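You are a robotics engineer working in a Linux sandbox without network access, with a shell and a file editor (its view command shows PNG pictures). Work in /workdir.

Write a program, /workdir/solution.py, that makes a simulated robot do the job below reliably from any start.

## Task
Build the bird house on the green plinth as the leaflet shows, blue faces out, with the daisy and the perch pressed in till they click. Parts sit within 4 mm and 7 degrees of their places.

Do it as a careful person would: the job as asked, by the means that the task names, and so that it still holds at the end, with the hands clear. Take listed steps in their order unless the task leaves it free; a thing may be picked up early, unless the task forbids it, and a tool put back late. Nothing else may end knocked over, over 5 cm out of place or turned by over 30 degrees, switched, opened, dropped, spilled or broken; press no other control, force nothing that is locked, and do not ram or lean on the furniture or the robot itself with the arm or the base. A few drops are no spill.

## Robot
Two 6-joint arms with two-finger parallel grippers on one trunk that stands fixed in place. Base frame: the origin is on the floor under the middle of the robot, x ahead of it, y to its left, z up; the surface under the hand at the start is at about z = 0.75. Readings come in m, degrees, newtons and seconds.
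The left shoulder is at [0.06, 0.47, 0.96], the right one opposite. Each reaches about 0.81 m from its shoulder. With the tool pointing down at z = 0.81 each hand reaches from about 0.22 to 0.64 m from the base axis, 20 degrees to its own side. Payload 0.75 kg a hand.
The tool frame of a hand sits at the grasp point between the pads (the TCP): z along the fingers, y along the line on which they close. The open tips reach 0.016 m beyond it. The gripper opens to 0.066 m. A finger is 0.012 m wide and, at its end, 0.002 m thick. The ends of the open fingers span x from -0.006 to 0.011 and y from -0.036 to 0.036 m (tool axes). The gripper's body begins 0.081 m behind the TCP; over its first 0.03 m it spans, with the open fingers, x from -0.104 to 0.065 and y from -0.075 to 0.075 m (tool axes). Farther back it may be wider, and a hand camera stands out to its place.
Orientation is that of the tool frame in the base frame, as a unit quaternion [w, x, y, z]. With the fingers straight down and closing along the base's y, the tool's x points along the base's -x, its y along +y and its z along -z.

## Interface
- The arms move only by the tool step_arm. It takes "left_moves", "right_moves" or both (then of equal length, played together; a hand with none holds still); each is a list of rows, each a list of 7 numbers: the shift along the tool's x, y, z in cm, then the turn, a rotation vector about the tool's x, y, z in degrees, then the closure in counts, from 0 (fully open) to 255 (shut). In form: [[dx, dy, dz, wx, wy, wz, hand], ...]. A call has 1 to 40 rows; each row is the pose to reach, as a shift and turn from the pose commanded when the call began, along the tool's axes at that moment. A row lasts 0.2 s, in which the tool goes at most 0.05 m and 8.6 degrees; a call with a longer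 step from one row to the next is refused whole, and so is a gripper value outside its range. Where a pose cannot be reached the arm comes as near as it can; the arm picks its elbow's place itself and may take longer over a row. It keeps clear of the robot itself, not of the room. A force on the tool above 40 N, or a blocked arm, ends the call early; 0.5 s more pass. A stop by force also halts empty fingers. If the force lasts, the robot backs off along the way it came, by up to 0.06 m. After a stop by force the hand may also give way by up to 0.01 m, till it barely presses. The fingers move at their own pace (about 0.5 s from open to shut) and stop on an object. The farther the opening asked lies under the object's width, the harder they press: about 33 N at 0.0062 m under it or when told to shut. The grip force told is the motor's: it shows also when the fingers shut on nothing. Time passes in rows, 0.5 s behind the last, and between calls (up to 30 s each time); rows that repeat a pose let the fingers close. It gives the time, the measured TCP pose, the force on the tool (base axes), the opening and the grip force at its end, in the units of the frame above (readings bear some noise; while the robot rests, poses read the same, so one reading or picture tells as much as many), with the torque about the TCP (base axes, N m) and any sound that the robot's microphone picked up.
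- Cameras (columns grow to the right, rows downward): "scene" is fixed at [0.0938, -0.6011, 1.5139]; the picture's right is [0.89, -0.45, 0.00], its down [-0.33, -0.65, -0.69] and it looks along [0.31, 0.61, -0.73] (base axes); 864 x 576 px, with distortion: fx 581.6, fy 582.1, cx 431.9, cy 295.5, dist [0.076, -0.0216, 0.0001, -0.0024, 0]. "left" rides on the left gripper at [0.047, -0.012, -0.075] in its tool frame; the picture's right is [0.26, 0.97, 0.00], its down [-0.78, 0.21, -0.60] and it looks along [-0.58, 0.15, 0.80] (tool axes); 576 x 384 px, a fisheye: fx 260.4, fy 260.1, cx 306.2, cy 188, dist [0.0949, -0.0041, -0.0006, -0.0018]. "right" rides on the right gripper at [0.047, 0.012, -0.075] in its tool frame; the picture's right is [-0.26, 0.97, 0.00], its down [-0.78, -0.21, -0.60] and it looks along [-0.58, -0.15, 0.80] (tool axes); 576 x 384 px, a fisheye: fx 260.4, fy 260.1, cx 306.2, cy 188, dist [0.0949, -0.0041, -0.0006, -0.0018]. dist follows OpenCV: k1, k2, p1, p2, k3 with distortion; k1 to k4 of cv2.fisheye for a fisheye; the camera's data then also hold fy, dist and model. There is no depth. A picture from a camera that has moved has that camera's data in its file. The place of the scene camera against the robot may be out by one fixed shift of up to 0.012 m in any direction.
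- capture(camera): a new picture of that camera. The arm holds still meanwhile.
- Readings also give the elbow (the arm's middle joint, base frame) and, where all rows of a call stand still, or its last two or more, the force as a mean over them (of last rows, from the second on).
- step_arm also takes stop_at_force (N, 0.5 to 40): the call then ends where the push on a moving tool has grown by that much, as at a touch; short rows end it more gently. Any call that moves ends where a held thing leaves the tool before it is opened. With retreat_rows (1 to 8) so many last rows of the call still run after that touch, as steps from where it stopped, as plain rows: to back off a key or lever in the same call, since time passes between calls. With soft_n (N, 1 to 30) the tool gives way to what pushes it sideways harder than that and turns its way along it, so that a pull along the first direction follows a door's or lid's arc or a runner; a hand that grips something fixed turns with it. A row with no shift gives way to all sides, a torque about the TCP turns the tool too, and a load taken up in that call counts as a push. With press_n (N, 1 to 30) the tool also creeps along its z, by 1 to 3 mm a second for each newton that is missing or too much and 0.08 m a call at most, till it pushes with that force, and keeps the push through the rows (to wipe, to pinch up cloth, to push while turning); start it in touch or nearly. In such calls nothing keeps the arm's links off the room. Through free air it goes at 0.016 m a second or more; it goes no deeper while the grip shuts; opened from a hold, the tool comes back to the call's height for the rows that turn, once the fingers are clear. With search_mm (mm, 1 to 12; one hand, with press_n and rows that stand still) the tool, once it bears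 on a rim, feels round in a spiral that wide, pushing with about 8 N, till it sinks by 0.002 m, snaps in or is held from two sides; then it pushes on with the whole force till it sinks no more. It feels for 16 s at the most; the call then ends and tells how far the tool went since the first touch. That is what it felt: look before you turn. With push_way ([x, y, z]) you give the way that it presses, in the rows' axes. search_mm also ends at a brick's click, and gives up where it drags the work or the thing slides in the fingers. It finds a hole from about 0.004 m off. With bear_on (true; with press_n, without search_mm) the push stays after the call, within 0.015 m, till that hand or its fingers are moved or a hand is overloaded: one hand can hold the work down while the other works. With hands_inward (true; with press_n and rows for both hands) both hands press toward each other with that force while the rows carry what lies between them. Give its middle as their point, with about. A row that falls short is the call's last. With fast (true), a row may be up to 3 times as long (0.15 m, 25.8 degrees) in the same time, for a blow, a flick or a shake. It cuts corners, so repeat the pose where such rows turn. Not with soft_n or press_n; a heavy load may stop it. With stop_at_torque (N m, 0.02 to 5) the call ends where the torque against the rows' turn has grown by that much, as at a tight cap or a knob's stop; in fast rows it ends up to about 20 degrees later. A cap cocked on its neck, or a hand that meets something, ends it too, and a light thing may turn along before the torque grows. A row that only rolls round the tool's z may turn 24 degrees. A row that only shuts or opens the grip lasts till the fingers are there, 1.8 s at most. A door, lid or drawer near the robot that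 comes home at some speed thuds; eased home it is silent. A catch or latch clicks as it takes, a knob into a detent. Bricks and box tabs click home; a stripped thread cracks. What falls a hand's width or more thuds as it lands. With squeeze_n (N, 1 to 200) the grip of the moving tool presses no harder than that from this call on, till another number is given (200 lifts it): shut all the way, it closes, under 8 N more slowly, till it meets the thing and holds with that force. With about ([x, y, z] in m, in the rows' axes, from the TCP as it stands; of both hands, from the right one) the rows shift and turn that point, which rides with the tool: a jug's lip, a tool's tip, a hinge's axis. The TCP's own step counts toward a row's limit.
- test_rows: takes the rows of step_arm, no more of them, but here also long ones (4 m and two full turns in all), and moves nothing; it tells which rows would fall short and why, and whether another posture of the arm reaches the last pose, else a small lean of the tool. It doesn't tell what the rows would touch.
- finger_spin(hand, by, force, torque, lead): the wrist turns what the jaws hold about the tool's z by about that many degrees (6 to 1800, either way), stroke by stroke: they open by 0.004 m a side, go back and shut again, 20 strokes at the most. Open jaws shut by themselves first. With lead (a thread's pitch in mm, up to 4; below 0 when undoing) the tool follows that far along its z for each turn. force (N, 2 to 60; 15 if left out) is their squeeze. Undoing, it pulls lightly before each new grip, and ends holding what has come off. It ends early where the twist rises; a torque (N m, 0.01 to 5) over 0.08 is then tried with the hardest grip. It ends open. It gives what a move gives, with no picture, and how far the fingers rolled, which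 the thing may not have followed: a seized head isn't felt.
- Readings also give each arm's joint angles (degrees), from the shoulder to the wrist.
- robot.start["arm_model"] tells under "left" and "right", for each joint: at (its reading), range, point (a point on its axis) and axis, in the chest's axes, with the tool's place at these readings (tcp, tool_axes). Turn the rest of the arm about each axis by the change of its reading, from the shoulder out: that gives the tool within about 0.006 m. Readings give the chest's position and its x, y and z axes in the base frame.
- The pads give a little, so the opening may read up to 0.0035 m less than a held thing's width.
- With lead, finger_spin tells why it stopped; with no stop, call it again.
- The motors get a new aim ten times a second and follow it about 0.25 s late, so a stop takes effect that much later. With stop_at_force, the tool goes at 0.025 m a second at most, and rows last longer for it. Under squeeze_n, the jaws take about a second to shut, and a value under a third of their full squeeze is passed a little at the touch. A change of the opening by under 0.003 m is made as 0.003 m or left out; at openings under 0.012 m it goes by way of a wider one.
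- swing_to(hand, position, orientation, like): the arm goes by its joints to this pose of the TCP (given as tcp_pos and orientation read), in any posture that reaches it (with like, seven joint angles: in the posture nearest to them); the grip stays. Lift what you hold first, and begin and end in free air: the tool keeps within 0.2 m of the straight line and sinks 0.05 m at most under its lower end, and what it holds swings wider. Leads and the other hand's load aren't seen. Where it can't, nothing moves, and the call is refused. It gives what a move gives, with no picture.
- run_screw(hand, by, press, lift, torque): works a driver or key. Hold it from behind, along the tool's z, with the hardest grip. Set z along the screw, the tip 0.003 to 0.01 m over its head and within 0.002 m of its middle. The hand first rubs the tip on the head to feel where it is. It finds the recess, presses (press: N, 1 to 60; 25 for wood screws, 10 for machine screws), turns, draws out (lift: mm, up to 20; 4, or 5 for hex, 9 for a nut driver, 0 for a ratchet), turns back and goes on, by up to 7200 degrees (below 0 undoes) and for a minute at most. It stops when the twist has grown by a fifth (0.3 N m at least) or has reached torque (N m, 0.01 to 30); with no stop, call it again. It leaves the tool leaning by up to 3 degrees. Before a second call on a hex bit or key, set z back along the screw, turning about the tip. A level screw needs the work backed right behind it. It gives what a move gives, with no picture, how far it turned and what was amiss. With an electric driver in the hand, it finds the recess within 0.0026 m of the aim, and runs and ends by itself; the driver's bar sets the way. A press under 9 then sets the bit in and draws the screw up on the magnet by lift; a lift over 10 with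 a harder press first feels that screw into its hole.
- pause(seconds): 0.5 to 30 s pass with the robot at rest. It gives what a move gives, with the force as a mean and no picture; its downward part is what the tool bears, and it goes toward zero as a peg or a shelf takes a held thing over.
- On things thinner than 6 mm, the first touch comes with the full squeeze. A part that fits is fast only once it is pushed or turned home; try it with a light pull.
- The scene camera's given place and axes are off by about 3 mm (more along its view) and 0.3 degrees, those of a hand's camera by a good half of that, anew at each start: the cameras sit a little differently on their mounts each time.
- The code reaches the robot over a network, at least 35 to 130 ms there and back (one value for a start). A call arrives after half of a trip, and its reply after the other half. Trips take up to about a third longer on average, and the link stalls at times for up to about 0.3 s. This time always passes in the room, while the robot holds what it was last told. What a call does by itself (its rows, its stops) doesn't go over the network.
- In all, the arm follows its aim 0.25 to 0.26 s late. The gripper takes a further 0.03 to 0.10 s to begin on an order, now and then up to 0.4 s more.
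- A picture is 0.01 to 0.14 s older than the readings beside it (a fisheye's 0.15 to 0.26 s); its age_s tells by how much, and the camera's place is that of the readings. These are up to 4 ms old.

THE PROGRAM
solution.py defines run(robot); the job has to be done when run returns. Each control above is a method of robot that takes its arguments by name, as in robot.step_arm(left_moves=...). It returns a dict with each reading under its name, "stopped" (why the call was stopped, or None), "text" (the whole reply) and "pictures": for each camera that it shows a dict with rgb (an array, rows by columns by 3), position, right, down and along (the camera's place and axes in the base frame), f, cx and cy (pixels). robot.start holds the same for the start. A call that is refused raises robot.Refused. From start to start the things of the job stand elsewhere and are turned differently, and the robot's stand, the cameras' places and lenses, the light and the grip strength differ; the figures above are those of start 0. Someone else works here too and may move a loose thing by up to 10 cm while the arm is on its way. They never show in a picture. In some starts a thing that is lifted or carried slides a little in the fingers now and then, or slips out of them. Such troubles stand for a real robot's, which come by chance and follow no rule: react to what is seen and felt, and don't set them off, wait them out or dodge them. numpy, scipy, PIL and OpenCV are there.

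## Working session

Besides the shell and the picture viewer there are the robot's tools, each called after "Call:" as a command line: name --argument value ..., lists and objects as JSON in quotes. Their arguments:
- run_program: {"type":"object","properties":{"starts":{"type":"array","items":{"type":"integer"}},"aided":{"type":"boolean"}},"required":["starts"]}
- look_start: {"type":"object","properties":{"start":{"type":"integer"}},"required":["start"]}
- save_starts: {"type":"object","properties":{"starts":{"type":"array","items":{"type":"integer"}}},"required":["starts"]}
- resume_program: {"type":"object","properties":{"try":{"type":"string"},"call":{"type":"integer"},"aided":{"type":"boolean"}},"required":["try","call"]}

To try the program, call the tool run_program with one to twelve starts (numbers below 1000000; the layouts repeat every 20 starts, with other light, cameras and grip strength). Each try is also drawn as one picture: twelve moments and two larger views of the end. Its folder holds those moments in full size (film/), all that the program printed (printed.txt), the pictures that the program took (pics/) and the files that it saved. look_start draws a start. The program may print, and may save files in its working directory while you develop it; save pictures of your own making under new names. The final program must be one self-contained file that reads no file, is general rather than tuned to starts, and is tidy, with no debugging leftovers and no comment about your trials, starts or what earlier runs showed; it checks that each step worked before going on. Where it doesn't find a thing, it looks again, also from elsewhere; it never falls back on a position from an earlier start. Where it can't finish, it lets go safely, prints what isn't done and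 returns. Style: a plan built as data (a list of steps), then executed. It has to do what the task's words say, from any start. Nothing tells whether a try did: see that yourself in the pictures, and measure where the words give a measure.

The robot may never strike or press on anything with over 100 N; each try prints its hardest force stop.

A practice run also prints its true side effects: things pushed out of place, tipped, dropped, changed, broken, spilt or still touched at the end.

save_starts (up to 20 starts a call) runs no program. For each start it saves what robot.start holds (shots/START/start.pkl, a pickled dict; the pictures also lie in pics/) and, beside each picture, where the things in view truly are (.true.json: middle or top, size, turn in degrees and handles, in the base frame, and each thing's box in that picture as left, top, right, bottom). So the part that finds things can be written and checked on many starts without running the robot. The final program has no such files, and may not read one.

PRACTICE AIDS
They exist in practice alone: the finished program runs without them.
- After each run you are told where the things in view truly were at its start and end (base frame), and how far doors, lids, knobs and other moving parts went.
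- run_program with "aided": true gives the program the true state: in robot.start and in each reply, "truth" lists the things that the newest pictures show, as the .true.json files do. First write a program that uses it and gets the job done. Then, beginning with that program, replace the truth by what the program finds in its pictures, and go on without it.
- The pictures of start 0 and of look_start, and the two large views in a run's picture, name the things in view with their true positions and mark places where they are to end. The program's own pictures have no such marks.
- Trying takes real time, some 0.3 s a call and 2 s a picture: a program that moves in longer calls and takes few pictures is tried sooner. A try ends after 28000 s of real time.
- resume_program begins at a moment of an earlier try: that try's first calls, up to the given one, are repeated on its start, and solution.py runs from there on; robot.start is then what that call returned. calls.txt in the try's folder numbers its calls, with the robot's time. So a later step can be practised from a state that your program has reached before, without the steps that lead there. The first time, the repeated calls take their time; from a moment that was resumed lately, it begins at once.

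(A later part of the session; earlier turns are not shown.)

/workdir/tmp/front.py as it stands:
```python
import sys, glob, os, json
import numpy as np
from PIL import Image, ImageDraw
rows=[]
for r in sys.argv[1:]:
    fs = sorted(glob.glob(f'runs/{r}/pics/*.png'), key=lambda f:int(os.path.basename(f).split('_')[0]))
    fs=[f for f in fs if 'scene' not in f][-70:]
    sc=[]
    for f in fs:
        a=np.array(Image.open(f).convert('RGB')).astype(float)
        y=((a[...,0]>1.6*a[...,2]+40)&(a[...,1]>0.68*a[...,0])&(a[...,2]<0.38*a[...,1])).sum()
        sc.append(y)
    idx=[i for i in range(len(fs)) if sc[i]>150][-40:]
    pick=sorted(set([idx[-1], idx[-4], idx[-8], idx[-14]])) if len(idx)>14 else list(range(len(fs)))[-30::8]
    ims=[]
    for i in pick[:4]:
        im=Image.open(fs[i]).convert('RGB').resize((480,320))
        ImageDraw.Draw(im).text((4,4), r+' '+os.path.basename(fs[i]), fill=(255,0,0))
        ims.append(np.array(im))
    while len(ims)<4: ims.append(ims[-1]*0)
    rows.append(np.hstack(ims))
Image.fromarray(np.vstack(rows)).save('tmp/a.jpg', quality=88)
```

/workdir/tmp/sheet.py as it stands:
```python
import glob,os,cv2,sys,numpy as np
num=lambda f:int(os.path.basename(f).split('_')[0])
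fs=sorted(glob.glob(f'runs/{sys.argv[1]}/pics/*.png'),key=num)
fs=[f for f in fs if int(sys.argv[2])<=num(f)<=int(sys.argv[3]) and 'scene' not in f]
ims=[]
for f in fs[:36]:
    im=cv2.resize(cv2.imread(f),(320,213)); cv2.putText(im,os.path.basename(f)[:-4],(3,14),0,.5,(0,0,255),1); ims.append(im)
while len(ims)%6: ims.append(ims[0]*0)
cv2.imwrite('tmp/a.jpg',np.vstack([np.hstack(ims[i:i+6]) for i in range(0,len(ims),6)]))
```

Call:
run_program --starts '[1020,1010,1013,1006,1016,1001]'

```text
start 1020: the program ran to its end; ended at 1657 s after 872 calls; force stops 0; side effects: none; picture: runs/066_start1020/film.png
truly, at the start (base frame, m): bird house plinth middle [0.429, 0.044, 0.763], turned -77.0 degrees; grooved post middle [0.388, 0.292, 0.82], turned -84.0 degrees; grooved post middle [0.467, 0.3, 0.82], turned 6.0 degrees; grooved post middle [0.394, 0.227, 0.82], turned -84.0 degrees; grooved post middle [0.474, 0.236, 0.82], turned -174.0 degrees; side wall middle [0.343, 0.408, 0.81], turned -84.0 degrees; side wall middle [0.391, 0.413, 0.81], turned -84.0 degrees; drilled gable middle [0.442, 0.418, 0.841], turned -84.0 degrees; plain gable middle [0.487, 0.423, 0.841], turned -84.0 degrees; picket fence middle [0.438, -0.333, 0.792], turned -90.0 degrees; picket fence middle [0.491, -0.333, 0.792], turned -90.0 degrees; pitched roof middle [0.452, -0.173, 0.809], turned -90.0 degrees; daisy ring middle [0.364, -0.285, 0.767], turned -90.0 degrees; perch peg middle [0.351, -0.373, 0.767], turned 79.0 degrees; parts board middle [0.423, 0.336, 0.765], turned -84.0 degrees; parts board middle [0.432, -0.233, 0.761], turned -90.0 degrees
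truly, at the end (base frame, m): bird house plinth middle [0.37, 0.052, 0.763], turned -15.0 degrees; grooved post middle [0.435, 0.101, 0.813], turned 165.0 degrees; grooved post middle [0.313, 0.031, 0.813], turned -15.0 degrees; grooved post middle [0.409, 0.005, 0.813], turned 75.0 degrees; grooved post middle [0.339, 0.128, 0.813], turned -105.0 degrees; side wall middle [0.326, 0.08, 0.823], turned -105.0 degrees; drilled gable middle [0.362, 0.018, 0.854], turned -16.0 degrees; plain gable middle [0.388, 0.114, 0.854], turned 165.0 degrees; picket fence middle [0.405, -0.032, 0.785], turned -15.0 degrees; picket fence middle [0.297, -0.002, 0.785], turned -15.0 degrees; pitched roof middle [0.375, 0.065, 0.908], turned -15.0 degrees; daisy ring middle [0.36, 0.011, 0.847], turned 165.0 degrees; perch peg middle [0.356, -0.004, 0.802], turned -17.0 degrees; art brush middle [0.29, -0.54, 0.755], turned -90.0 degrees; gel swatch tile middle [0.39, -0.45, 0.751], turned -90.0 degrees; gel swatch tile middle [0.39, -0.54, 0.751], turned -90.0 degrees
truly, parts that move: thirty second key slides from 0 (shut) to 2 (open) mm: -0 at the start, -0 to -0 on the way, -0 at the end; sixty second key slides from 0 (shut) to 2 (open) mm: -0 at the start, -0 to -0 on the way, -0 at the end
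fit a roof to the plinth: the right arm was held up: stopped in row 4 (right hand): the held thing left the tool; the commanded pose is now the measured one
The bird house is built.

start 1010: the program ran to its end; ended at 1774 s after 959 calls; force stops 0; side effects: none; picture: runs/066_start1010/film.png
truly, at the start (base frame, m): bird house plinth middle [0.404, 0.037, 0.763], turned -85.0 degrees; grooved post middle [0.364, 0.295, 0.82], turned -84.0 degrees; grooved post middle [0.443, 0.304, 0.82], turned 6.0 degrees; grooved post middle [0.371, 0.231, 0.82], turned -84.0 degrees; grooved post middle [0.45, 0.24, 0.82], turned -174.0 degrees; side wall middle [0.318, 0.411, 0.81], turned -84.0 degrees; side wall middle [0.366, 0.416, 0.81], turned -84.0 degrees; drilled gable middle [0.418, 0.422, 0.841], turned -84.0 degrees; plain gable middle [0.463, 0.427, 0.841], turned -84.0 degrees; picket fence middle [0.42, -0.335, 0.792], turned -90.0 degrees; picket fence middle [0.473, -0.335, 0.792], turned -90.0 degrees; pitched roof middle [0.435, -0.175, 0.809], turned -90.0 degrees; daisy ring middle [0.319, -0.392, 0.765], turned 78.0 degrees; perch peg middle [0.386, -0.413, 0.758], turned -97.0 degrees; parts board middle [0.399, 0.34, 0.765], turned -84.0 degrees; parts board middle [0.415, -0.235, 0.761], turned -90.0 degrees
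truly, at the end (base frame, m): bird house plinth middle [0.379, 0.059, 0.763], turned -11.0 degrees; grooved post middle [0.44, 0.113, 0.813], turned 170.0 degrees; grooved post middle [0.324, 0.034, 0.813], turned -10.0 degrees; grooved post middle [0.422, 0.015, 0.813], turned 79.0 degrees; grooved post middle [0.343, 0.132, 0.813], turned -101.0 degrees; side wall middle [0.333, 0.084, 0.823], turned -101.0 degrees; drilled gable middle [0.373, 0.024, 0.854], turned -11.0 degrees; plain gable middle [0.392, 0.123, 0.854], turned 169.0 degrees; picket fence middle [0.421, -0.021, 0.785], turned -11.0 degrees; picket fence middle [0.31, 0.0, 0.785], turned -11.0 degrees; pitched roof middle [0.382, 0.073, 0.908], turned -11.0 degrees; daisy ring middle [0.372, 0.018, 0.847], turned -11.0 degrees; perch peg middle [0.369, 0.002, 0.802], turned -11.0 degrees; art brush middle [0.29, -0.54, 0.755], turned -90.0 degrees; gel swatch tile middle [0.39, -0.45, 0.751], turned -90.0 degrees; gel swatch tile middle [0.39, -0.54, 0.751], turned -90.0 degrees
truly, parts that move: thirty second key slides from 0 (shut) to 2 (open) mm: -0 at the start, -0 to -0 on the way, -0 at the end; sixty second key slides from 0 (shut) to 2 (open) mm: -0 at the start, -0 to -0 on the way, -0 at the end
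fit a perch to the drilled gable: the perch cannot be tilted over its place
The bird house is built.

start 1013: the program ran to its end; ended at 1674 s after 869 calls; force stops 0; side effects: none; picture: runs/066_start1013/film.png
truly, at the start (base frame, m): bird house plinth middle [0.329, 0.1, 0.763], turned 174.0 degrees; grooved post middle [0.321, 0.373, 0.82], turned -84.0 degrees; grooved post middle [0.401, 0.382, 0.82], turned 6.0 degrees; grooved post middle [0.328, 0.308, 0.82], turned -84.0 degrees; grooved post middle [0.408, 0.317, 0.82], turned -174.0 degrees; side wall middle [0.276, 0.489, 0.81], turned -84.0 degrees; side wall middle [0.323, 0.494, 0.81], turned -84.0 degrees; drilled gable middle [0.375, 0.5, 0.841], turned -84.0 degrees; plain gable middle [0.42, 0.505, 0.841], turned -84.0 degrees; picket fence middle [0.361, -0.277, 0.792], turned -86.0 degrees; picket fence middle [0.414, -0.273, 0.792], turned -86.0 degrees; pitched roof middle [0.366, -0.116, 0.809], turned -86.0 degrees; daisy ring middle [0.305, -0.251, 0.767], turned -121.0 degrees; perch peg middle [0.374, -0.22, 0.767], turned 10.0 degrees; parts board middle [0.356, 0.417, 0.765], turned -84.0 degrees; parts board middle [0.35, -0.177, 0.761], turned -86.0 degrees
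truly, at the end (base frame, m): bird house plinth middle [0.372, 0.127, 0.763], turned -31.0 degrees; grooved post middle [0.362, 0.209, 0.813], turned -121.0 degrees; grooved post middle [0.448, 0.158, 0.813], turned 149.0 degrees; grooved post middle [0.311, 0.123, 0.813], turned -31.0 degrees; side wall middle [0.336, 0.167, 0.823], turned -121.0 degrees; plain gable middle [0.405, 0.184, 0.854], turned 149.0 degrees; picket fence middle [0.383, 0.038, 0.785], turned -31.0 degrees; picket fence middle [0.288, 0.095, 0.785], turned -31.0 degrees; pitched roof middle [0.379, 0.14, 0.908], turned -31.0 degrees; thirty second key middle [0.507, -0.459, 0.849], slid to -0.0 (shut 0.0, open 0.002); parts board middle [0.356, 0.417, 0.765], turned -84.0 degrees; sixty second key middle [0.507, -0.489, 0.849], slid to -0.0 (shut 0.0, open 0.002); gel swatch tile middle [0.34, -0.49, 0.751], turned -90.0 degrees; art brush middle [0.24, -0.49, 0.755], turned -90.0 degrees; gel swatch tile middle [0.34, -0.4, 0.751], turned -90.0 degrees; gel pot lid middle [0.35, -0.63, 0.783], turned -90.0 degrees
truly, parts that move: thirty second key slides from 0 (shut) to 2 (open) mm: -0 at the start, -0 to -0 on the way, -0 at the end; sixty second key slides from 0 (shut) to 2 (open) mm: -0 at the start, -0 to -0 on the way, -0 at the end; glue nozzle turns from 0 (shut) to 120 (open) degrees: 120 at the start, 120 to 120 on the way, 120 at the end
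turn the plinth: the plinth is not where it was
The bird house is built.

start 1006: the program ran to its end; ended at 1616 s after 836 calls; force stops 0; side effects: none; picture: runs/066_start1006/film.png
truly, at the start (base frame, m): bird house plinth middle [0.489, -0.01, 0.763], turned -87.0 degrees; grooved post middle [0.418, 0.231, 0.82], turned -95.0 degrees; grooved post middle [0.498, 0.224, 0.82], turned -5.0 degrees; grooved post middle [0.412, 0.166, 0.82], turned -95.0 degrees; grooved post middle [0.492, 0.159, 0.82], turned 175.0 degrees; side wall middle [0.398, 0.354, 0.81], turned -95.0 degrees; side wall middle [0.445, 0.349, 0.81], turned -95.0 degrees; drilled gable middle [0.497, 0.344, 0.841], turned -95.0 degrees; plain gable middle [0.542, 0.34, 0.841], turned -95.0 degrees; picket fence middle [0.468, -0.433, 0.792], turned -94.0 degrees; picket fence middle [0.521, -0.436, 0.792], turned -94.0 degrees; pitched roof middle [0.492, -0.274, 0.809], turned -94.0 degrees; daisy ring middle [0.398, -0.38, 0.767], turned -94.0 degrees; perch peg middle [0.36, -0.298, 0.763], turned -147.0 degrees; parts board middle [0.469, -0.333, 0.761], turned -94.0 degrees; leaflet middle [0.7, -0.29, 0.883], turned -90.0 degrees
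truly, at the end (base frame, m): bird house plinth middle [0.404, -0.023, 0.763], turned -26.0 degrees; grooved post middle [0.434, -0.076, 0.813], turned 64.0 degrees; grooved post middle [0.387, 0.058, 0.813], turned -116.0 degrees; grooved post middle [0.344, -0.032, 0.813], turned -25.0 degrees; grooved post middle [0.477, 0.014, 0.813], turned 154.0 degrees; side wall middle [0.366, 0.014, 0.823], turned -116.0 degrees; drilled gable middle [0.389, -0.054, 0.854], turned -26.0 degrees; plain gable middle [0.432, 0.036, 0.854], turned 154.0 degrees; picket fence middle [0.423, -0.111, 0.785], turned 154.0 degrees; picket fence middle [0.323, -0.062, 0.785], turned -26.0 degrees; pitched roof middle [0.41, -0.01, 0.908], turned -26.0 degrees; daisy ring middle [0.386, -0.06, 0.847], turned 154.0 degrees; perch peg middle [0.379, -0.074, 0.801], turned -45.0 degrees; gel swatch tile middle [0.44, -0.55, 0.751], turned -90.0 degrees; art brush middle [0.34, -0.64, 0.755], turned -90.0 degrees; parts board middle [0.469, -0.333, 0.761], turned -94.0 degrees
truly, parts that move: thirty second key slides from 0 (shut) to 2 (open) mm: -0 at the start, -0 to -0 on the way, -0 at the end; sixty second key slides from 0 (shut) to 2 (open) mm: -0 at the start, -0 to -0 on the way, -0 at the end
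The bird house is built.

start 1016: the program ran to its end; ended at 1581 s after 818 calls; force stops 0; side effects: none; picture: runs/066_start1016/film.png
truly, at the start (base frame, m): bird house plinth middle [0.372, -0.053, 0.763], turned 9.0 degrees; grooved post middle [0.292, 0.2, 0.82], turned -90.0 degrees; grooved post middle [0.372, 0.201, 0.82], turned 0.0 degrees; grooved post middle [0.293, 0.135, 0.82], turned -90.0 degrees; grooved post middle [0.373, 0.136, 0.82], turned -180.0 degrees; side wall middle [0.259, 0.32, 0.81], turned -90.0 degrees; side wall middle [0.307, 0.32, 0.81], turned -90.0 degrees; drilled gable middle [0.359, 0.32, 0.841], turned -90.0 degrees; plain gable middle [0.404, 0.321, 0.841], turned -90.0 degrees; picket fence middle [0.346, -0.433, 0.792], turned -90.0 degrees; picket fence middle [0.399, -0.433, 0.792], turned -90.0 degrees; pitched roof middle [0.36, -0.273, 0.809], turned -90.0 degrees; daisy ring middle [0.272, -0.386, 0.767], turned -90.0 degrees; perch peg middle [0.316, -0.439, 0.767], turned 82.0 degrees; parts board middle [0.34, -0.333, 0.761], turned -90.0 degrees; leaflet middle [0.6, -0.28, 0.883], turned -91.0 degrees
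truly, at the end (base frame, m): bird house plinth middle [0.395, -0.026, 0.763], turned -8.0 degrees; grooved post middle [0.34, -0.054, 0.813], turned -8.0 degrees; grooved post middle [0.354, 0.045, 0.813], turned -98.0 degrees; grooved post middle [0.453, 0.031, 0.813], turned 173.0 degrees; grooved post middle [0.439, -0.068, 0.813], turned 81.0 degrees; side wall middle [0.347, -0.003, 0.823], turned -98.0 degrees; drilled gable middle [0.388, -0.061, 0.854], turned -9.0 degrees; plain gable middle [0.403, 0.038, 0.854], turned 171.0 degrees; picket fence middle [0.44, -0.104, 0.785], turned 172.0 degrees; picket fence middle [0.329, -0.088, 0.785], turned -8.0 degrees; pitched roof middle [0.396, -0.01, 0.908], turned 172.0 degrees; daisy ring middle [0.387, -0.067, 0.847], turned -9.0 degrees; perch peg middle [0.385, -0.083, 0.802], turned -9.0 degrees; gel swatch tile middle [0.34, -0.55, 0.751], turned -90.0 degrees; parts board middle [0.34, -0.333, 0.761], turned -90.0 degrees; thirty second key middle [0.507, -0.609, 0.849], slid to -0.0 (shut 0.0, open 0.002)
truly, parts that move: thirty second key slides from 0 (shut) to 2 (open) mm: -0 at the start, -0 to -0 on the way, -0 at the end; sixty second key slides from 0 (shut) to 2 (open) mm: -0 at the start, -0 to -0 on the way, -0 at the end
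The bird house is built.

start 1001: the program ran to its end; ended at 1534 s after 809 calls; force stops 0; side effects: none; picture: runs/066_start1001/film.png
truly, at the start (base frame, m): bird house plinth middle [0.43, -0.088, 0.763], turned 176.0 degrees; grooved post middle [0.363, 0.161, 0.82], turned -96.0 degrees; grooved post middle [0.443, 0.153, 0.82], turned -6.0 degrees; grooved post middle [0.357, 0.097, 0.82], turned -96.0 degrees; grooved post middle [0.436, 0.088, 0.82], turned 174.0 degrees; side wall middle [0.344, 0.284, 0.81], turned -96.0 degrees; side wall middle [0.391, 0.279, 0.81], turned -96.0 degrees; drilled gable middle [0.443, 0.274, 0.841], turned -96.0 degrees; plain gable middle [0.488, 0.269, 0.841], turned -96.0 degrees; picket fence middle [0.415, -0.485, 0.792], turned -91.0 degrees; picket fence middle [0.468, -0.486, 0.792], turned -91.0 degrees; pitched roof middle [0.446, -0.293, 0.809], turned 175.0 degrees; daisy ring middle [0.315, -0.4, 0.767], turned 177.0 degrees; perch peg middle [0.371, -0.448, 0.767], turned -98.0 degrees; parts board middle [0.407, 0.197, 0.765], turned -96.0 degrees; parts board middle [0.412, -0.385, 0.761], turned -91.0 degrees
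truly, at the end (base frame, m): bird house plinth middle [0.371, -0.092, 0.763], turned -12.0 degrees; grooved post middle [0.315, -0.116, 0.813], turned -11.0 degrees; grooved post middle [0.335, -0.018, 0.813], turned -102.0 degrees; grooved post middle [0.433, -0.038, 0.813], turned 169.0 degrees; grooved post middle [0.413, -0.137, 0.813], turned 78.0 degrees; drilled gable middle [0.363, -0.126, 0.854], turned -12.0 degrees; plain gable middle [0.385, -0.028, 0.854], turned 168.0 degrees; picket fence middle [0.411, -0.173, 0.785], turned -12.0 degrees; picket fence middle [0.301, -0.151, 0.785], turned -12.0 degrees; pitched roof middle [0.374, -0.078, 0.908], turned 168.0 degrees; daisy ring middle [0.362, -0.133, 0.847], turned -12.0 degrees; perch peg middle [0.359, -0.148, 0.801], turned -18.0 degrees; parts board middle [0.412, -0.385, 0.761], turned -91.0 degrees; gel swatch tile middle [0.39, -0.6, 0.751], turned -90.0 degrees; art brush middle [0.29, -0.69, 0.755], turned -90.0 degrees; thirty second key middle [0.557, -0.659, 0.849], slid to -0.0 (shut 0.0, open 0.002)
truly, parts that move: thirty second key slides from 0 (shut) to 2 (open) mm: -0 at the start, -0 to -0 on the way, -0 at the end; sixty second key slides from 0 (shut) to 2 (open) mm: -0 at the start, -0 to -0 on the way, -0 at the end
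The bird house is built.
```

```bash
cd /workdir; python3 tmp/front.py 066_start1013 066_start1006 066_start1010; cp tmp/a.jpg tmp/b.jpg; ls runs/066_start1020/pics | sort -n | tail -40 | tr '\n' ' '; python3 tmp/sheet.py 066_start1020 880 1100
```

```text
845_right.json 845_right.png 848_right.json 848_right.png 853_right.json 853_right.png 863_left.json 863_left.png 866_left.json 866_left.png 870_left.json 870_left.png 875_right.json 875_right.png 879_right.json 879_right.png 882_right.json 882_right.png 886_right.json 886_right.png 890_right.json 890_right.png 897_right.json 897_right.png 902_left.json 902_left.png 903_right.json 903_right.png 915_left.json 915_left.png 916_right.json 916_right.png 920_left.json 920_left.png 921_right.json 921_right.png 926_left.json 926_left.png 927_right.json 927_right.png 
```

View /workdir/tmp/b.jpg

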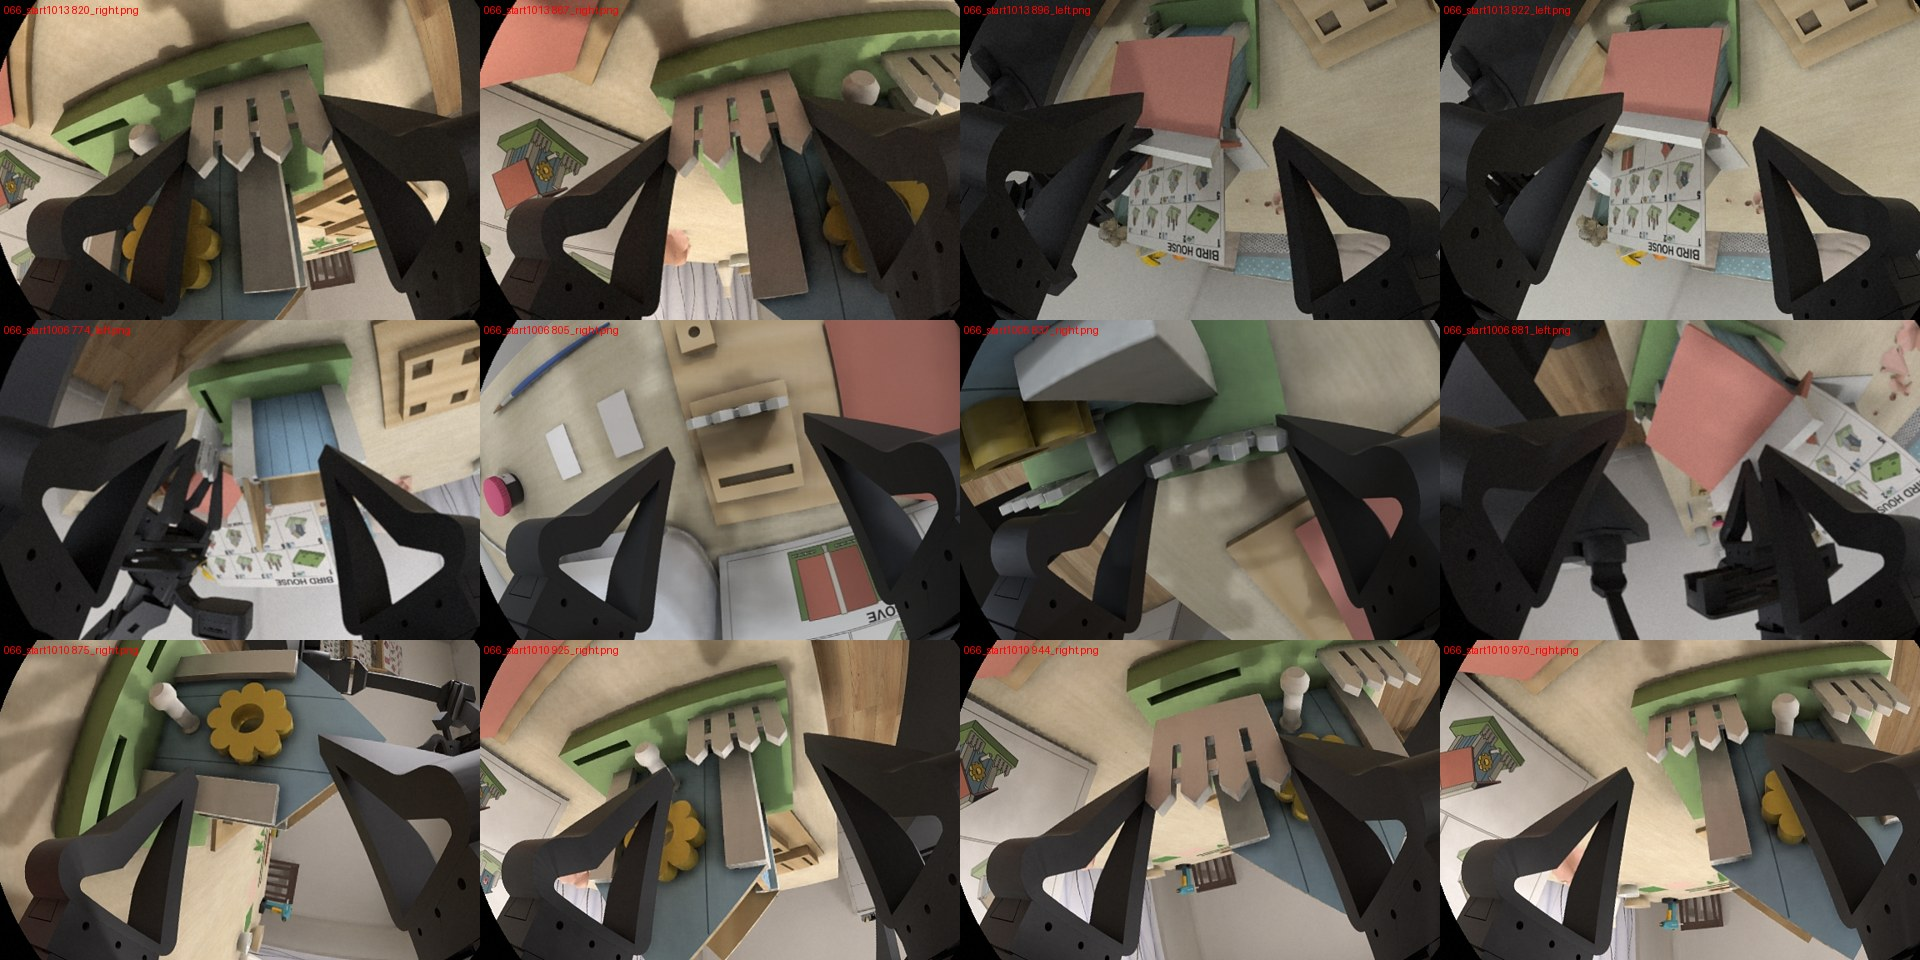

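View /workdir/tmp/a.jpg

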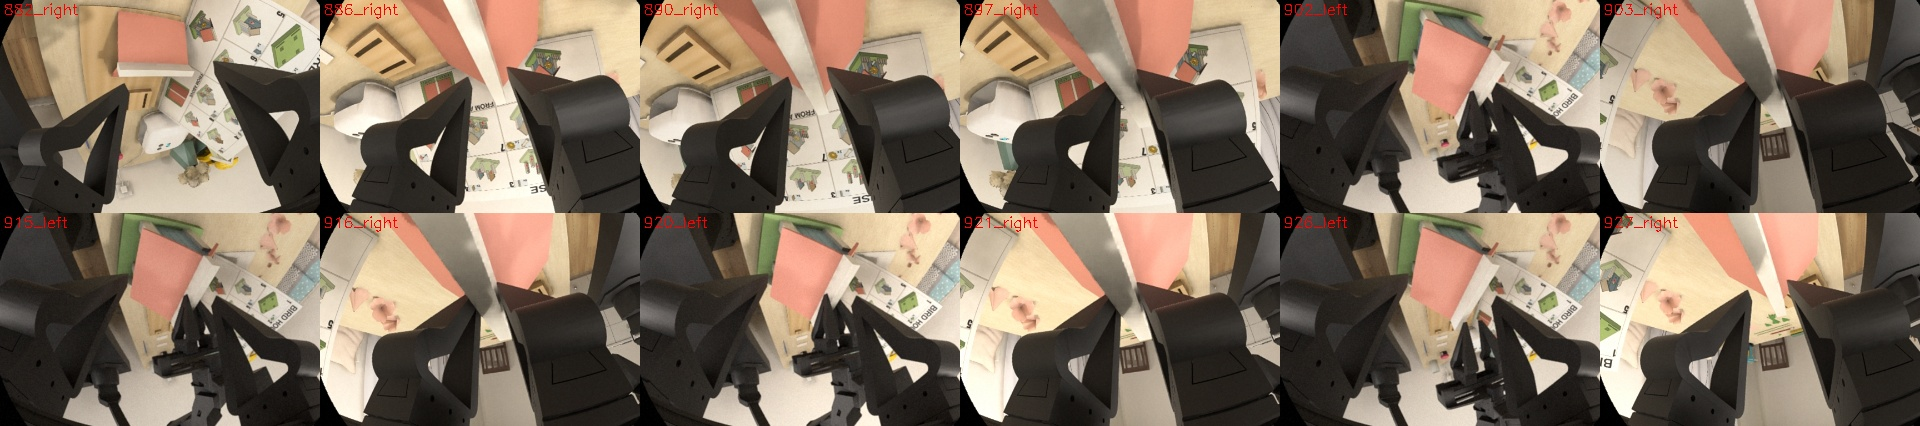

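Call:
run_program --starts '[1002,1003,1005,1007,1012,1014]'

```text
start 1002: the program ran to its end; ended at 1581 s after 812 calls; force stops 0; side effects: none; picture: runs/067_start1002/film.png
truly, at the start (base frame, m): bird house plinth middle [0.402, 0.054, 0.763], turned 110.0 degrees; grooved post middle [0.368, 0.31, 0.82], turned -79.0 degrees; grooved post middle [0.447, 0.325, 0.82], turned 11.0 degrees; grooved post middle [0.38, 0.246, 0.82], turned -79.0 degrees; grooved post middle [0.459, 0.261, 0.82], turned -169.0 degrees; side wall middle [0.314, 0.422, 0.81], turned -79.0 degrees; side wall middle [0.361, 0.431, 0.81], turned -79.0 degrees; drilled gable middle [0.412, 0.441, 0.841], turned -79.0 degrees; plain gable middle [0.456, 0.449, 0.841], turned -79.0 degrees; picket fence middle [0.42, -0.335, 0.792], turned -90.0 degrees; picket fence middle [0.473, -0.335, 0.792], turned -90.0 degrees; pitched roof middle [0.435, -0.175, 0.809], turned -90.0 degrees; daisy ring middle [0.347, -0.287, 0.767], turned -90.0 degrees; perch peg middle [0.53, -0.392, 0.758], turned 141.0 degrees; parts board middle [0.415, -0.235, 0.761], turned -90.0 degrees; leaflet middle [0.649, -0.184, 0.883], turned -91.0 degrees
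truly, at the end (base frame, m): bird house plinth middle [0.368, 0.053, 0.763], turned -13.0 degrees; grooved post middle [0.431, 0.106, 0.813], turned 168.0 degrees; grooved post middle [0.311, 0.03, 0.813], turned -13.0 degrees; grooved post middle [0.409, 0.008, 0.813], turned 77.0 degrees; grooved post middle [0.333, 0.128, 0.813], turned -103.0 degrees; side wall middle [0.323, 0.08, 0.823], turned -102.0 degrees; drilled gable middle [0.36, 0.019, 0.854], turned -13.0 degrees; plain gable middle [0.382, 0.117, 0.854], turned 167.0 degrees; picket fence middle [0.407, -0.028, 0.785], turned -13.0 degrees; picket fence middle [0.298, -0.004, 0.785], turned -13.0 degrees; pitched roof middle [0.371, 0.068, 0.908], turned -13.0 degrees; daisy ring middle [0.359, 0.012, 0.847], turned 167.0 degrees; perch peg middle [0.356, -0.003, 0.802], turned 167.0 degrees; art brush middle [0.29, -0.54, 0.755], turned -90.0 degrees; gel swatch tile middle [0.39, -0.45, 0.751], turned -90.0 degrees; parts board middle [0.4, 0.357, 0.765], turned -79.0 degrees
truly, parts that move: thirty second key slides from 0 (shut) to 2 (open) mm: -0 at the start, -0 to -0 on the way, -0 at the end; sixty second key slides from 0 (shut) to 2 (open) mm: -0 at the start, -0 to -0 on the way, -0 at the end
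The bird house is built.

start 1003: the program ran to its end; ended at 1623 s after 839 calls; force stops 0; side effects: none; picture: runs/067_start1003/film.png
truly, at the start (base frame, m): bird house plinth middle [0.495, 0.05, 0.763], turned -90.0 degrees; grooved post middle [0.418, 0.276, 0.82], turned -87.0 degrees; grooved post middle [0.497, 0.281, 0.82], turned 3.0 degrees; grooved post middle [0.421, 0.211, 0.82], turned -87.0 degrees; grooved post middle [0.501, 0.216, 0.82], turned -177.0 degrees; side wall middle [0.378, 0.394, 0.81], turned -87.0 degrees; side wall middle [0.426, 0.397, 0.81], turned -87.0 degrees; drilled gable middle [0.478, 0.4, 0.841], turned -87.0 degrees; plain gable middle [0.523, 0.402, 0.841], turned -87.0 degrees; picket fence middle [0.482, -0.338, 0.792], turned -91.0 degrees; picket fence middle [0.535, -0.339, 0.792], turned -91.0 degrees; pitched roof middle [0.434, -0.167, 0.809], turned -106.0 degrees; daisy ring middle [0.439, -0.306, 0.767], turned 177.0 degrees; perch peg middle [0.451, -0.359, 0.767], turned 3.0 degrees; parts board middle [0.455, 0.318, 0.765], turned -87.0 degrees; parts board middle [0.479, -0.238, 0.761], turned -91.0 degrees
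truly, at the end (base frame, m): bird house plinth middle [0.403, 0.045, 0.763], turned -18.0 degrees; grooved post middle [0.345, 0.027, 0.813], turned -18.0 degrees; grooved post middle [0.44, -0.004, 0.813], turned 71.0 degrees; grooved post middle [0.376, 0.122, 0.813], turned -108.0 degrees; grooved post middle [0.471, 0.091, 0.813], turned 162.0 degrees; side wall middle [0.36, 0.076, 0.823], turned -108.0 degrees; drilled gable middle [0.392, 0.011, 0.854], turned -18.0 degrees; plain gable middle [0.424, 0.107, 0.854], turned 162.0 degrees; picket fence middle [0.434, -0.04, 0.785], turned -18.0 degrees; picket fence middle [0.328, -0.005, 0.785], turned -18.0 degrees; pitched roof middle [0.408, 0.059, 0.908], turned -18.0 degrees; daisy ring middle [0.39, 0.005, 0.847], turned 162.0 degrees; perch peg middle [0.385, -0.01, 0.802], turned -19.0 degrees; art brush middle [0.34, -0.54, 0.755], turned -90.0 degrees; gel swatch tile middle [0.44, -0.45, 0.751], turned -90.0 degrees; gel swatch tile middle [0.44, -0.54, 0.751], turned -90.0 degrees
truly, parts that move: thirty second key slides from 0 (shut) to 2 (open) mm: -0 at the start, -0 to -0 on the way, -0 at the end; sixty second key slides from 0 (shut) to 2 (open) mm: -0 at the start, -0 to -0 on the way, -0 at the end
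fit a daisy to the drilled gable: the daisy is not where it was
The bird house is built.

start 1005: the program ran to its end; ended at 1579 s after 816 calls; force stops 0; side effects: none; picture: runs/067_start1005/film.png
truly, at the start (base frame, m): bird house plinth middle [0.406, 0.062, 0.763], turned -96.0 degrees; grooved post middle [0.368, 0.321, 0.82], turned -91.0 degrees; grooved post middle [0.448, 0.32, 0.82], turned -1.0 degrees; grooved post middle [0.367, 0.256, 0.82], turned -91.0 degrees; grooved post middle [0.447, 0.255, 0.82], turned 179.0 degrees; side wall middle [0.337, 0.441, 0.81], turned -91.0 degrees; side wall middle [0.385, 0.441, 0.81], turned -91.0 degrees; drilled gable middle [0.437, 0.44, 0.841], turned -91.0 degrees; plain gable middle [0.482, 0.44, 0.841], turned -91.0 degrees; picket fence middle [0.418, -0.333, 0.792], turned -86.0 degrees; picket fence middle [0.471, -0.329, 0.792], turned -86.0 degrees; pitched roof middle [0.421, -0.172, 0.809], turned -86.0 degrees; daisy ring middle [0.342, -0.291, 0.767], turned -86.0 degrees; perch peg middle [0.393, -0.387, 0.764], turned -25.0 degrees; parts board middle [0.408, 0.36, 0.765], turned -91.0 degrees; parts board middle [0.406, -0.233, 0.761], turned -86.0 degrees
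truly, at the end (base frame, m): bird house plinth middle [0.368, 0.058, 0.763], turned -18.0 degrees; grooved post middle [0.436, 0.104, 0.813], turned 163.0 degrees; grooved post middle [0.31, 0.04, 0.813], turned -17.0 degrees; grooved post middle [0.405, 0.009, 0.813], turned 72.0 degrees; grooved post middle [0.341, 0.135, 0.813], turned -108.0 degrees; drilled gable middle [0.357, 0.024, 0.854], turned -18.0 degrees; plain gable middle [0.389, 0.119, 0.854], turned 161.0 degrees; picket fence middle [0.399, -0.027, 0.785], turned -18.0 degrees; picket fence middle [0.293, 0.008, 0.785], turned -18.0 degrees; pitched roof middle [0.373, 0.072, 0.909], turned -18.0 degrees; daisy ring middle [0.355, 0.018, 0.847], turned 162.0 degrees; perch peg middle [0.35, 0.003, 0.802], turned -18.0 degrees; art brush middle [0.29, -0.54, 0.755], turned -90.0 degrees; gel swatch tile middle [0.39, -0.45, 0.751], turned -90.0 degrees; gel swatch tile middle [0.39, -0.54, 0.751], turned -90.0 degrees; parts board middle [0.408, 0.36, 0.765], turned -91.0 degrees
truly, parts that move: thirty second key slides from 0 (shut) to 2 (open) mm: -0 at the start, -0 to -0 on the way, -0 at the end; sixty second key slides from 0 (shut) to 2 (open) mm: -0 at the start, -0 to -0 on the way, -0 at the end
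The bird house is built.

start 1007: the program ran to its end; ended at 1623 s after 865 calls; force stops 0; side effects: none; picture: runs/067_start1007/film.png
truly, at the start (base frame, m): bird house plinth middle [0.442, 0.062, 0.763], turned -88.0 degrees; grooved post middle [0.352, 0.318, 0.82], turned -89.0 degrees; grooved post middle [0.432, 0.319, 0.82], turned 1.0 degrees; grooved post middle [0.352, 0.253, 0.82], turned -89.0 degrees; grooved post middle [0.432, 0.254, 0.82], turned -179.0 degrees; side wall middle [0.318, 0.438, 0.81], turned -89.0 degrees; side wall middle [0.366, 0.438, 0.81], turned -89.0 degrees; drilled gable middle [0.418, 0.439, 0.841], turned -89.0 degrees; plain gable middle [0.464, 0.439, 0.841], turned -89.0 degrees; picket fence middle [0.42, -0.323, 0.792], turned -91.0 degrees; picket fence middle [0.473, -0.324, 0.792], turned -91.0 degrees; pitched roof middle [0.438, -0.163, 0.809], turned -91.0 degrees; daisy ring middle [0.348, -0.274, 0.767], turned -91.0 degrees; perch peg middle [0.507, -0.284, 0.767], turned 147.0 degrees; parts board middle [0.417, -0.223, 0.761], turned -91.0 degrees; parts board middle [0.391, 0.359, 0.765], turned -89.0 degrees
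truly, at the end (base frame, m): bird house plinth middle [0.361, 0.069, 0.763], turned -17.0 degrees; grooved post middle [0.303, 0.05, 0.813], turned -15.0 degrees; grooved post middle [0.331, 0.146, 0.813], turned -106.0 degrees; grooved post middle [0.399, 0.021, 0.813], turned 73.0 degrees; grooved post middle [0.427, 0.117, 0.813], turned 163.0 degrees; side wall middle [0.317, 0.099, 0.823], turned -107.0 degrees; drilled gable middle [0.35, 0.035, 0.854], turned -17.0 degrees; plain gable middle [0.379, 0.132, 0.854], turned 163.0 degrees; picket fence middle [0.394, -0.015, 0.785], turned -17.0 degrees; picket fence middle [0.286, 0.017, 0.785], turned -17.0 degrees; pitched roof middle [0.364, 0.083, 0.908], turned -17.0 degrees; daisy ring middle [0.348, 0.029, 0.847], turned 163.0 degrees; art brush middle [0.29, -0.54, 0.755], turned -90.0 degrees; gel swatch tile middle [0.39, -0.45, 0.751], turned -90.0 degrees; parts board middle [0.391, 0.359, 0.765], turned -89.0 degrees; gel swatch tile middle [0.39, -0.54, 0.751], turned -90.0 degrees
truly, parts that move: thirty second key slides from 0 (shut) to 2 (open) mm: -0 at the start, -0 to -0 on the way, -0 at the end; sixty second key slides from 0 (shut) to 2 (open) mm: -0 at the start, -0 to -0 on the way, -0 at the end
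The bird house is built.

start 1012: the program ran to its end; ended at 1488 s after 788 calls; force stops 0; side effects: none; picture: runs/067_start1012/film.png
truly, at the start (base frame, m): bird house plinth middle [0.437, 0.018, 0.763], turned -92.0 degrees; grooved post middle [0.349, 0.255, 0.82], turned -86.0 degrees; grooved post middle [0.429, 0.26, 0.82], turned 4.0 degrees; grooved post middle [0.354, 0.19, 0.82], turned -86.0 degrees; grooved post middle [0.433, 0.196, 0.82], turned -176.0 degrees; side wall middle [0.308, 0.372, 0.81], turned -86.0 degrees; side wall middle [0.356, 0.375, 0.81], turned -86.0 degrees; drilled gable middle [0.408, 0.379, 0.841], turned -86.0 degrees; plain gable middle [0.453, 0.382, 0.841], turned -86.0 degrees; picket fence middle [0.396, -0.371, 0.792], turned -96.0 degrees; picket fence middle [0.449, -0.377, 0.792], turned -96.0 degrees; pitched roof middle [0.429, -0.214, 0.809], turned -96.0 degrees; daisy ring middle [0.329, -0.315, 0.767], turned -96.0 degrees; perch peg middle [0.359, -0.401, 0.767], turned -39.0 degrees; parts board middle [0.386, 0.297, 0.765], turned -86.0 degrees; parts board middle [0.402, -0.271, 0.761], turned -96.0 degrees
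truly, at the end (base frame, m): bird house plinth middle [0.375, 0.012, 0.763], turned -17.0 degrees; grooved post middle [0.413, -0.036, 0.813], turned 73.0 degrees; grooved post middle [0.347, 0.089, 0.813], turned -107.0 degrees; grooved post middle [0.442, 0.06, 0.813], turned 163.0 degrees; grooved post middle [0.317, -0.007, 0.813], turned -17.0 degrees; drilled gable middle [0.366, -0.022, 0.854], turned -17.0 degrees; plain gable middle [0.395, 0.074, 0.854], turned 163.0 degrees; picket fence middle [0.409, -0.072, 0.785], turned -17.0 degrees; picket fence middle [0.301, -0.039, 0.785], turned -17.0 degrees; pitched roof middle [0.38, 0.026, 0.908], turned -17.0 degrees; daisy ring middle [0.364, -0.028, 0.847], turned 163.0 degrees; perch peg middle [0.359, -0.043, 0.801], turned -16.0 degrees; gel swatch tile middle [0.39, -0.5, 0.751], turned -90.0 degrees; art brush middle [0.29, -0.59, 0.755], turned -90.0 degrees; gel swatch tile middle [0.39, -0.59, 0.751], turned -90.0 degrees; thirty second key middle [0.557, -0.559, 0.849], slid to -0.0 (shut 0.0, open 0.002)
truly, parts that move: thirty second key slides from 0 (shut) to 2 (open) mm: -0 at the start, -0 to -0 on the way, -0 at the end; sixty second key slides from 0 (shut) to 2 (open) mm: -0 at the start, -0 to -0 on the way, -0 at the end; glue nozzle turns from 0 (shut) to 120 (open) degrees: 120 at the start, 120 to 120 on the way, 120 at the end
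The bird house is built.

start 1014: the program ran to its end; ended at 1684 s after 873 calls; force stops 0; side effects: none; picture: runs/067_start1014/film.png
truly, at the start (base frame, m): bird house plinth middle [0.392, -0.037, 0.763], turned -95.0 degrees; grooved post middle [0.299, 0.205, 0.82], turned -84.0 degrees; grooved post middle [0.379, 0.213, 0.82], turned 6.0 degrees; grooved post middle [0.305, 0.141, 0.82], turned -84.0 degrees; grooved post middle [0.385, 0.148, 0.82], turned -174.0 degrees; side wall middle [0.255, 0.322, 0.81], turned -84.0 degrees; side wall middle [0.303, 0.326, 0.81], turned -84.0 degrees; drilled gable middle [0.355, 0.331, 0.841], turned -84.0 degrees; plain gable middle [0.4, 0.336, 0.841], turned -84.0 degrees; picket fence middle [0.37, -0.423, 0.792], turned -90.0 degrees; picket fence middle [0.423, -0.422, 0.792], turned -90.0 degrees; pitched roof middle [0.385, -0.263, 0.809], turned -90.0 degrees; daisy ring middle [0.268, -0.323, 0.767], turned -4.0 degrees; perch peg middle [0.282, -0.417, 0.767], turned 83.0 degrees; parts board middle [0.365, -0.323, 0.761], turned -90.0 degrees; parts board middle [0.335, 0.249, 0.765], turned -84.0 degrees
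truly, at the end (base frame, m): bird house plinth middle [0.396, -0.03, 0.763], turned -39.0 degrees; grooved post middle [0.412, -0.089, 0.813], turned 50.0 degrees; grooved post middle [0.476, -0.011, 0.813], turned 140.0 degrees; grooved post middle [0.335, -0.025, 0.813], turned -38.0 degrees; grooved post middle [0.398, 0.052, 0.813], turned -129.0 degrees; side wall middle [0.367, 0.015, 0.823], turned -129.0 degrees; side wall middle [0.445, -0.049, 0.823], turned 51.0 degrees; drilled gable middle [0.374, -0.057, 0.854], turned -40.0 degrees; plain gable middle [0.438, 0.021, 0.854], turned 141.0 degrees; picket fence middle [0.394, -0.121, 0.785], turned -39.0 degrees; picket fence middle [0.308, -0.05, 0.785], turned -39.0 degrees; pitched roof middle [0.405, -0.019, 0.908], turned -39.0 degrees; daisy ring middle [0.369, -0.062, 0.847], turned 140.0 degrees; perch peg middle [0.359, -0.074, 0.802], turned 140.0 degrees; gel swatch tile middle [0.34, -0.55, 0.751], turned -90.0 degrees; thirty second key middle [0.507, -0.609, 0.849], slid to -0.0 (shut 0.0, open 0.002)
truly, parts that move: thirty second key slides from 0 (shut) to 2 (open) mm: -0 at the start, -0 to -0 on the way, -0 at the end; sixty second key slides from 0 (shut) to 2 (open) mm: -0 at the start, -0 to -0 on the way, -0 at the end
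The bird house is built.
```

```bash
cd /workdir; python3 tmp/front.py 067_start1007 067_start1005 067_start1012; grep -n -A8 "^FRAMEWORK\|^FENCE_SEATS\|^PERCH_HOLE" src/20* | head -30; cat > tmp/meas.py <<'E'
import numpy as np
# start: plinth | parts (x y z yaw), as told after the runs
D={
1020:"370 52 -15|p 435 101 813 165;p 313 31 813 -15;p 409 5 813 75;p 339 128 813 -105;w 326 80 823 -105;d 362 18 854 -16;g 388 114 854 165;f 405 -32 785 -15;f 297 -2 785 -15;r 375 65 908 -15;y 360 11 847 165;e 356 -4 802 -17",
1010:"379 59 -11|p 440 113 813 170;p 324 34 813 -10;p 422 15 813 79;p 343 132 813 -101;w 333 84 823 -101;d 373 24 854 -11;g 392 123 854 169;f 421 -21 785 -11;f 310 0 785 -11;r 382 73 908 -11;y 372 18 847 -11;e 369 2 802 -11",
1013:"372 127 -31|p 362 209 813 -121;p 448 158 813 149;p 311 123 813 -31;w 336 167 823 -121;g 405 184 854 149;f 383 38 785 -31;f 288 95 785 -31;r 379 140 908 -31",
1006:"404 -23 -26|p 434 -76 813 64;p 387 58 813 -116;p 344 -32 813 -25;p 477 14 813 154;w 366 14 823 -116;d 389 -54 854 -26;g 432 36 854 154;f 423 -111 785 154;f 323 -62 785 -26;r 410 -10 908 -26;y 386 -60 847 154;e 379 -74 801 -45",
1016:"395 -26 -8|p 340 -54 813 -8;p 354 45 813 -98;p 453 31 813 173;p 439 -68 813 81;w 347 -3 823 -98;d 388 -61 854 -9;g 403 38 854 171;f 440 -104 785 172;f 329 -88 785 -8;r 396 -10 908 172;y 387 -67 847 -9;e 385 -83 802 -9",
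1001:"371 -92 -12|p 315 -116 813 -11;p 335 -18 813 -102;p 433 -38 813 169;p 413 -137 813 78;d 363 -126 854 -12;g 385 -28 854 168;f 411 -173 785 -12;f 301 -151 785 -12;r 374 -78 908 168;y 362 -133 847 -12;e 359 -148 801 -18",
1002:"368 53 -13|p 431 106 813 168;p 311 30 813 -13;p 409 8 813 77;p 333 128 813 -103;w 323 80 823 -102;d 360 19 854 -13;g 382 117 854 167;f 407 -28 785 -13;f 298 -4 785 -13;r 371 68 908 -13;y 359 12 847 167;e 356 -3 802 167",
1003:"403 45 -18|p 345 27 813 -18;p 440 -4 813 71;p 376 122 813 -108;p 471 91 813 162;w 360 76 823 -108;d 392 11 854 -18;g 424 107 854 162;f 434 -40 785 -18;f 328 -5 785 -18;r 408 59 908 -18;y 390 5 847 162;e 385 -10 802 -19",
1005:"368 58 -18|p 436 104 813 163;p 310 40 813 -17;p 405 9 813 72;p 341 135 813 -108;d 357 24 854 -18;g 389 119 854 161;f 399 -27 785 -18;f 293 8 785 -18;r 373 72 909 -18;y 355 18 847 162;e 350 3 802 -18",
1007:"361 69 -17|p 303 50 813 -15;p 331 146 813 -106;p 399 21 813 73;p 427 117 813 163;w 317 99 823 -107;d 350 35 854 -17;g 379 132 854 163;f 394 -15 785 -17;f 286 17 785 -17;r 364 83 908 -17;y 348 29 847 163",
1012:"375 12 -17|p 413 -36 813 73;p 347 89 813 -107;p 442 60 813 163;p 317 -7 813 -17;d 366 -22 854 -17;g 395 74 854 163;f 409 -72 785 -17;f 301 -39 785 -17;r 380 26 908 -17;y 364 -28 847 163;e 359 -43 801 -16",
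1014:"396 -30 -39|p 412 -89 813 50;p 476 -11 813 140;p 335 -25 813 -38;p 398 52 813 -129;w 367 15 823 -129;w 445 -49 823 51;d 374 -57 854 -40;g 438 21 854 141;f 394 -121 785 -39;f 308 -50 785 -39;r 405 -19 908 -39;y 369 -62 847 140;e 359 -74 802 140"}
N=dict(p=[(x,y,813.5) for x in(-50,50) for y in(-35,65)],w=[(-50,15,823),(50,15,823)],d=[(0,-35,854)],g=[(0,65,854)],f=[(-56,-71,785),(56,-71,785)],r=[(0,15,908.5)],y=[(0,-41.5,847)],e=[(0,-57.5,802)])
for s,t in D.items():
    pl,parts=t.split('|'); x,y,a=map(float,pl.split()); c,n=np.cos(np.radians(a)),np.sin(np.radians(a)); ds=[];an=[]
    for p in parts.split(';'):
        k,*v=p.split(); X,Y,Z,A=map(float,v); q=np.array([c*(X-x)+n*(Y-y),-n*(X-x)+c*(Y-y),Z])
        ds.append((round(float(np.linalg.norm(np.array(N[k])-q,axis=1).min()),1),k))
        if k not in 'ye': an.append(abs((A-a+45)%90-45))
    print(s,len(ds),'parts; worst',max(ds),'deg',max(an))
E
python3 tmp/meas.py
```

```text
1020 12 parts; worst (1.9, 'r') deg 1.0
1010 12 parts; worst (1.1, 'e') deg 1.0
1013 8 parts; worst (1.6, 'w') deg 0.0
1006 12 parts; worst (1.6, 'w') deg 1.0
1016 12 parts; worst (2.2, 'y') deg 1.0
1001 11 parts; worst (1.3, 'f') deg 1.0
1002 12 parts; worst (1.2, 'w') deg 1.0
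1003 12 parts; worst (1.3, 'w') deg 1.0
1005 11 parts; worst (1.2, 'g') deg 1.0
1007 11 parts; worst (1.5, 'r') deg 2.0
1012 11 parts; worst (1.3, 'e') deg 0.0
1014 13 parts; worst (1.9, 'w') deg 1.0
```

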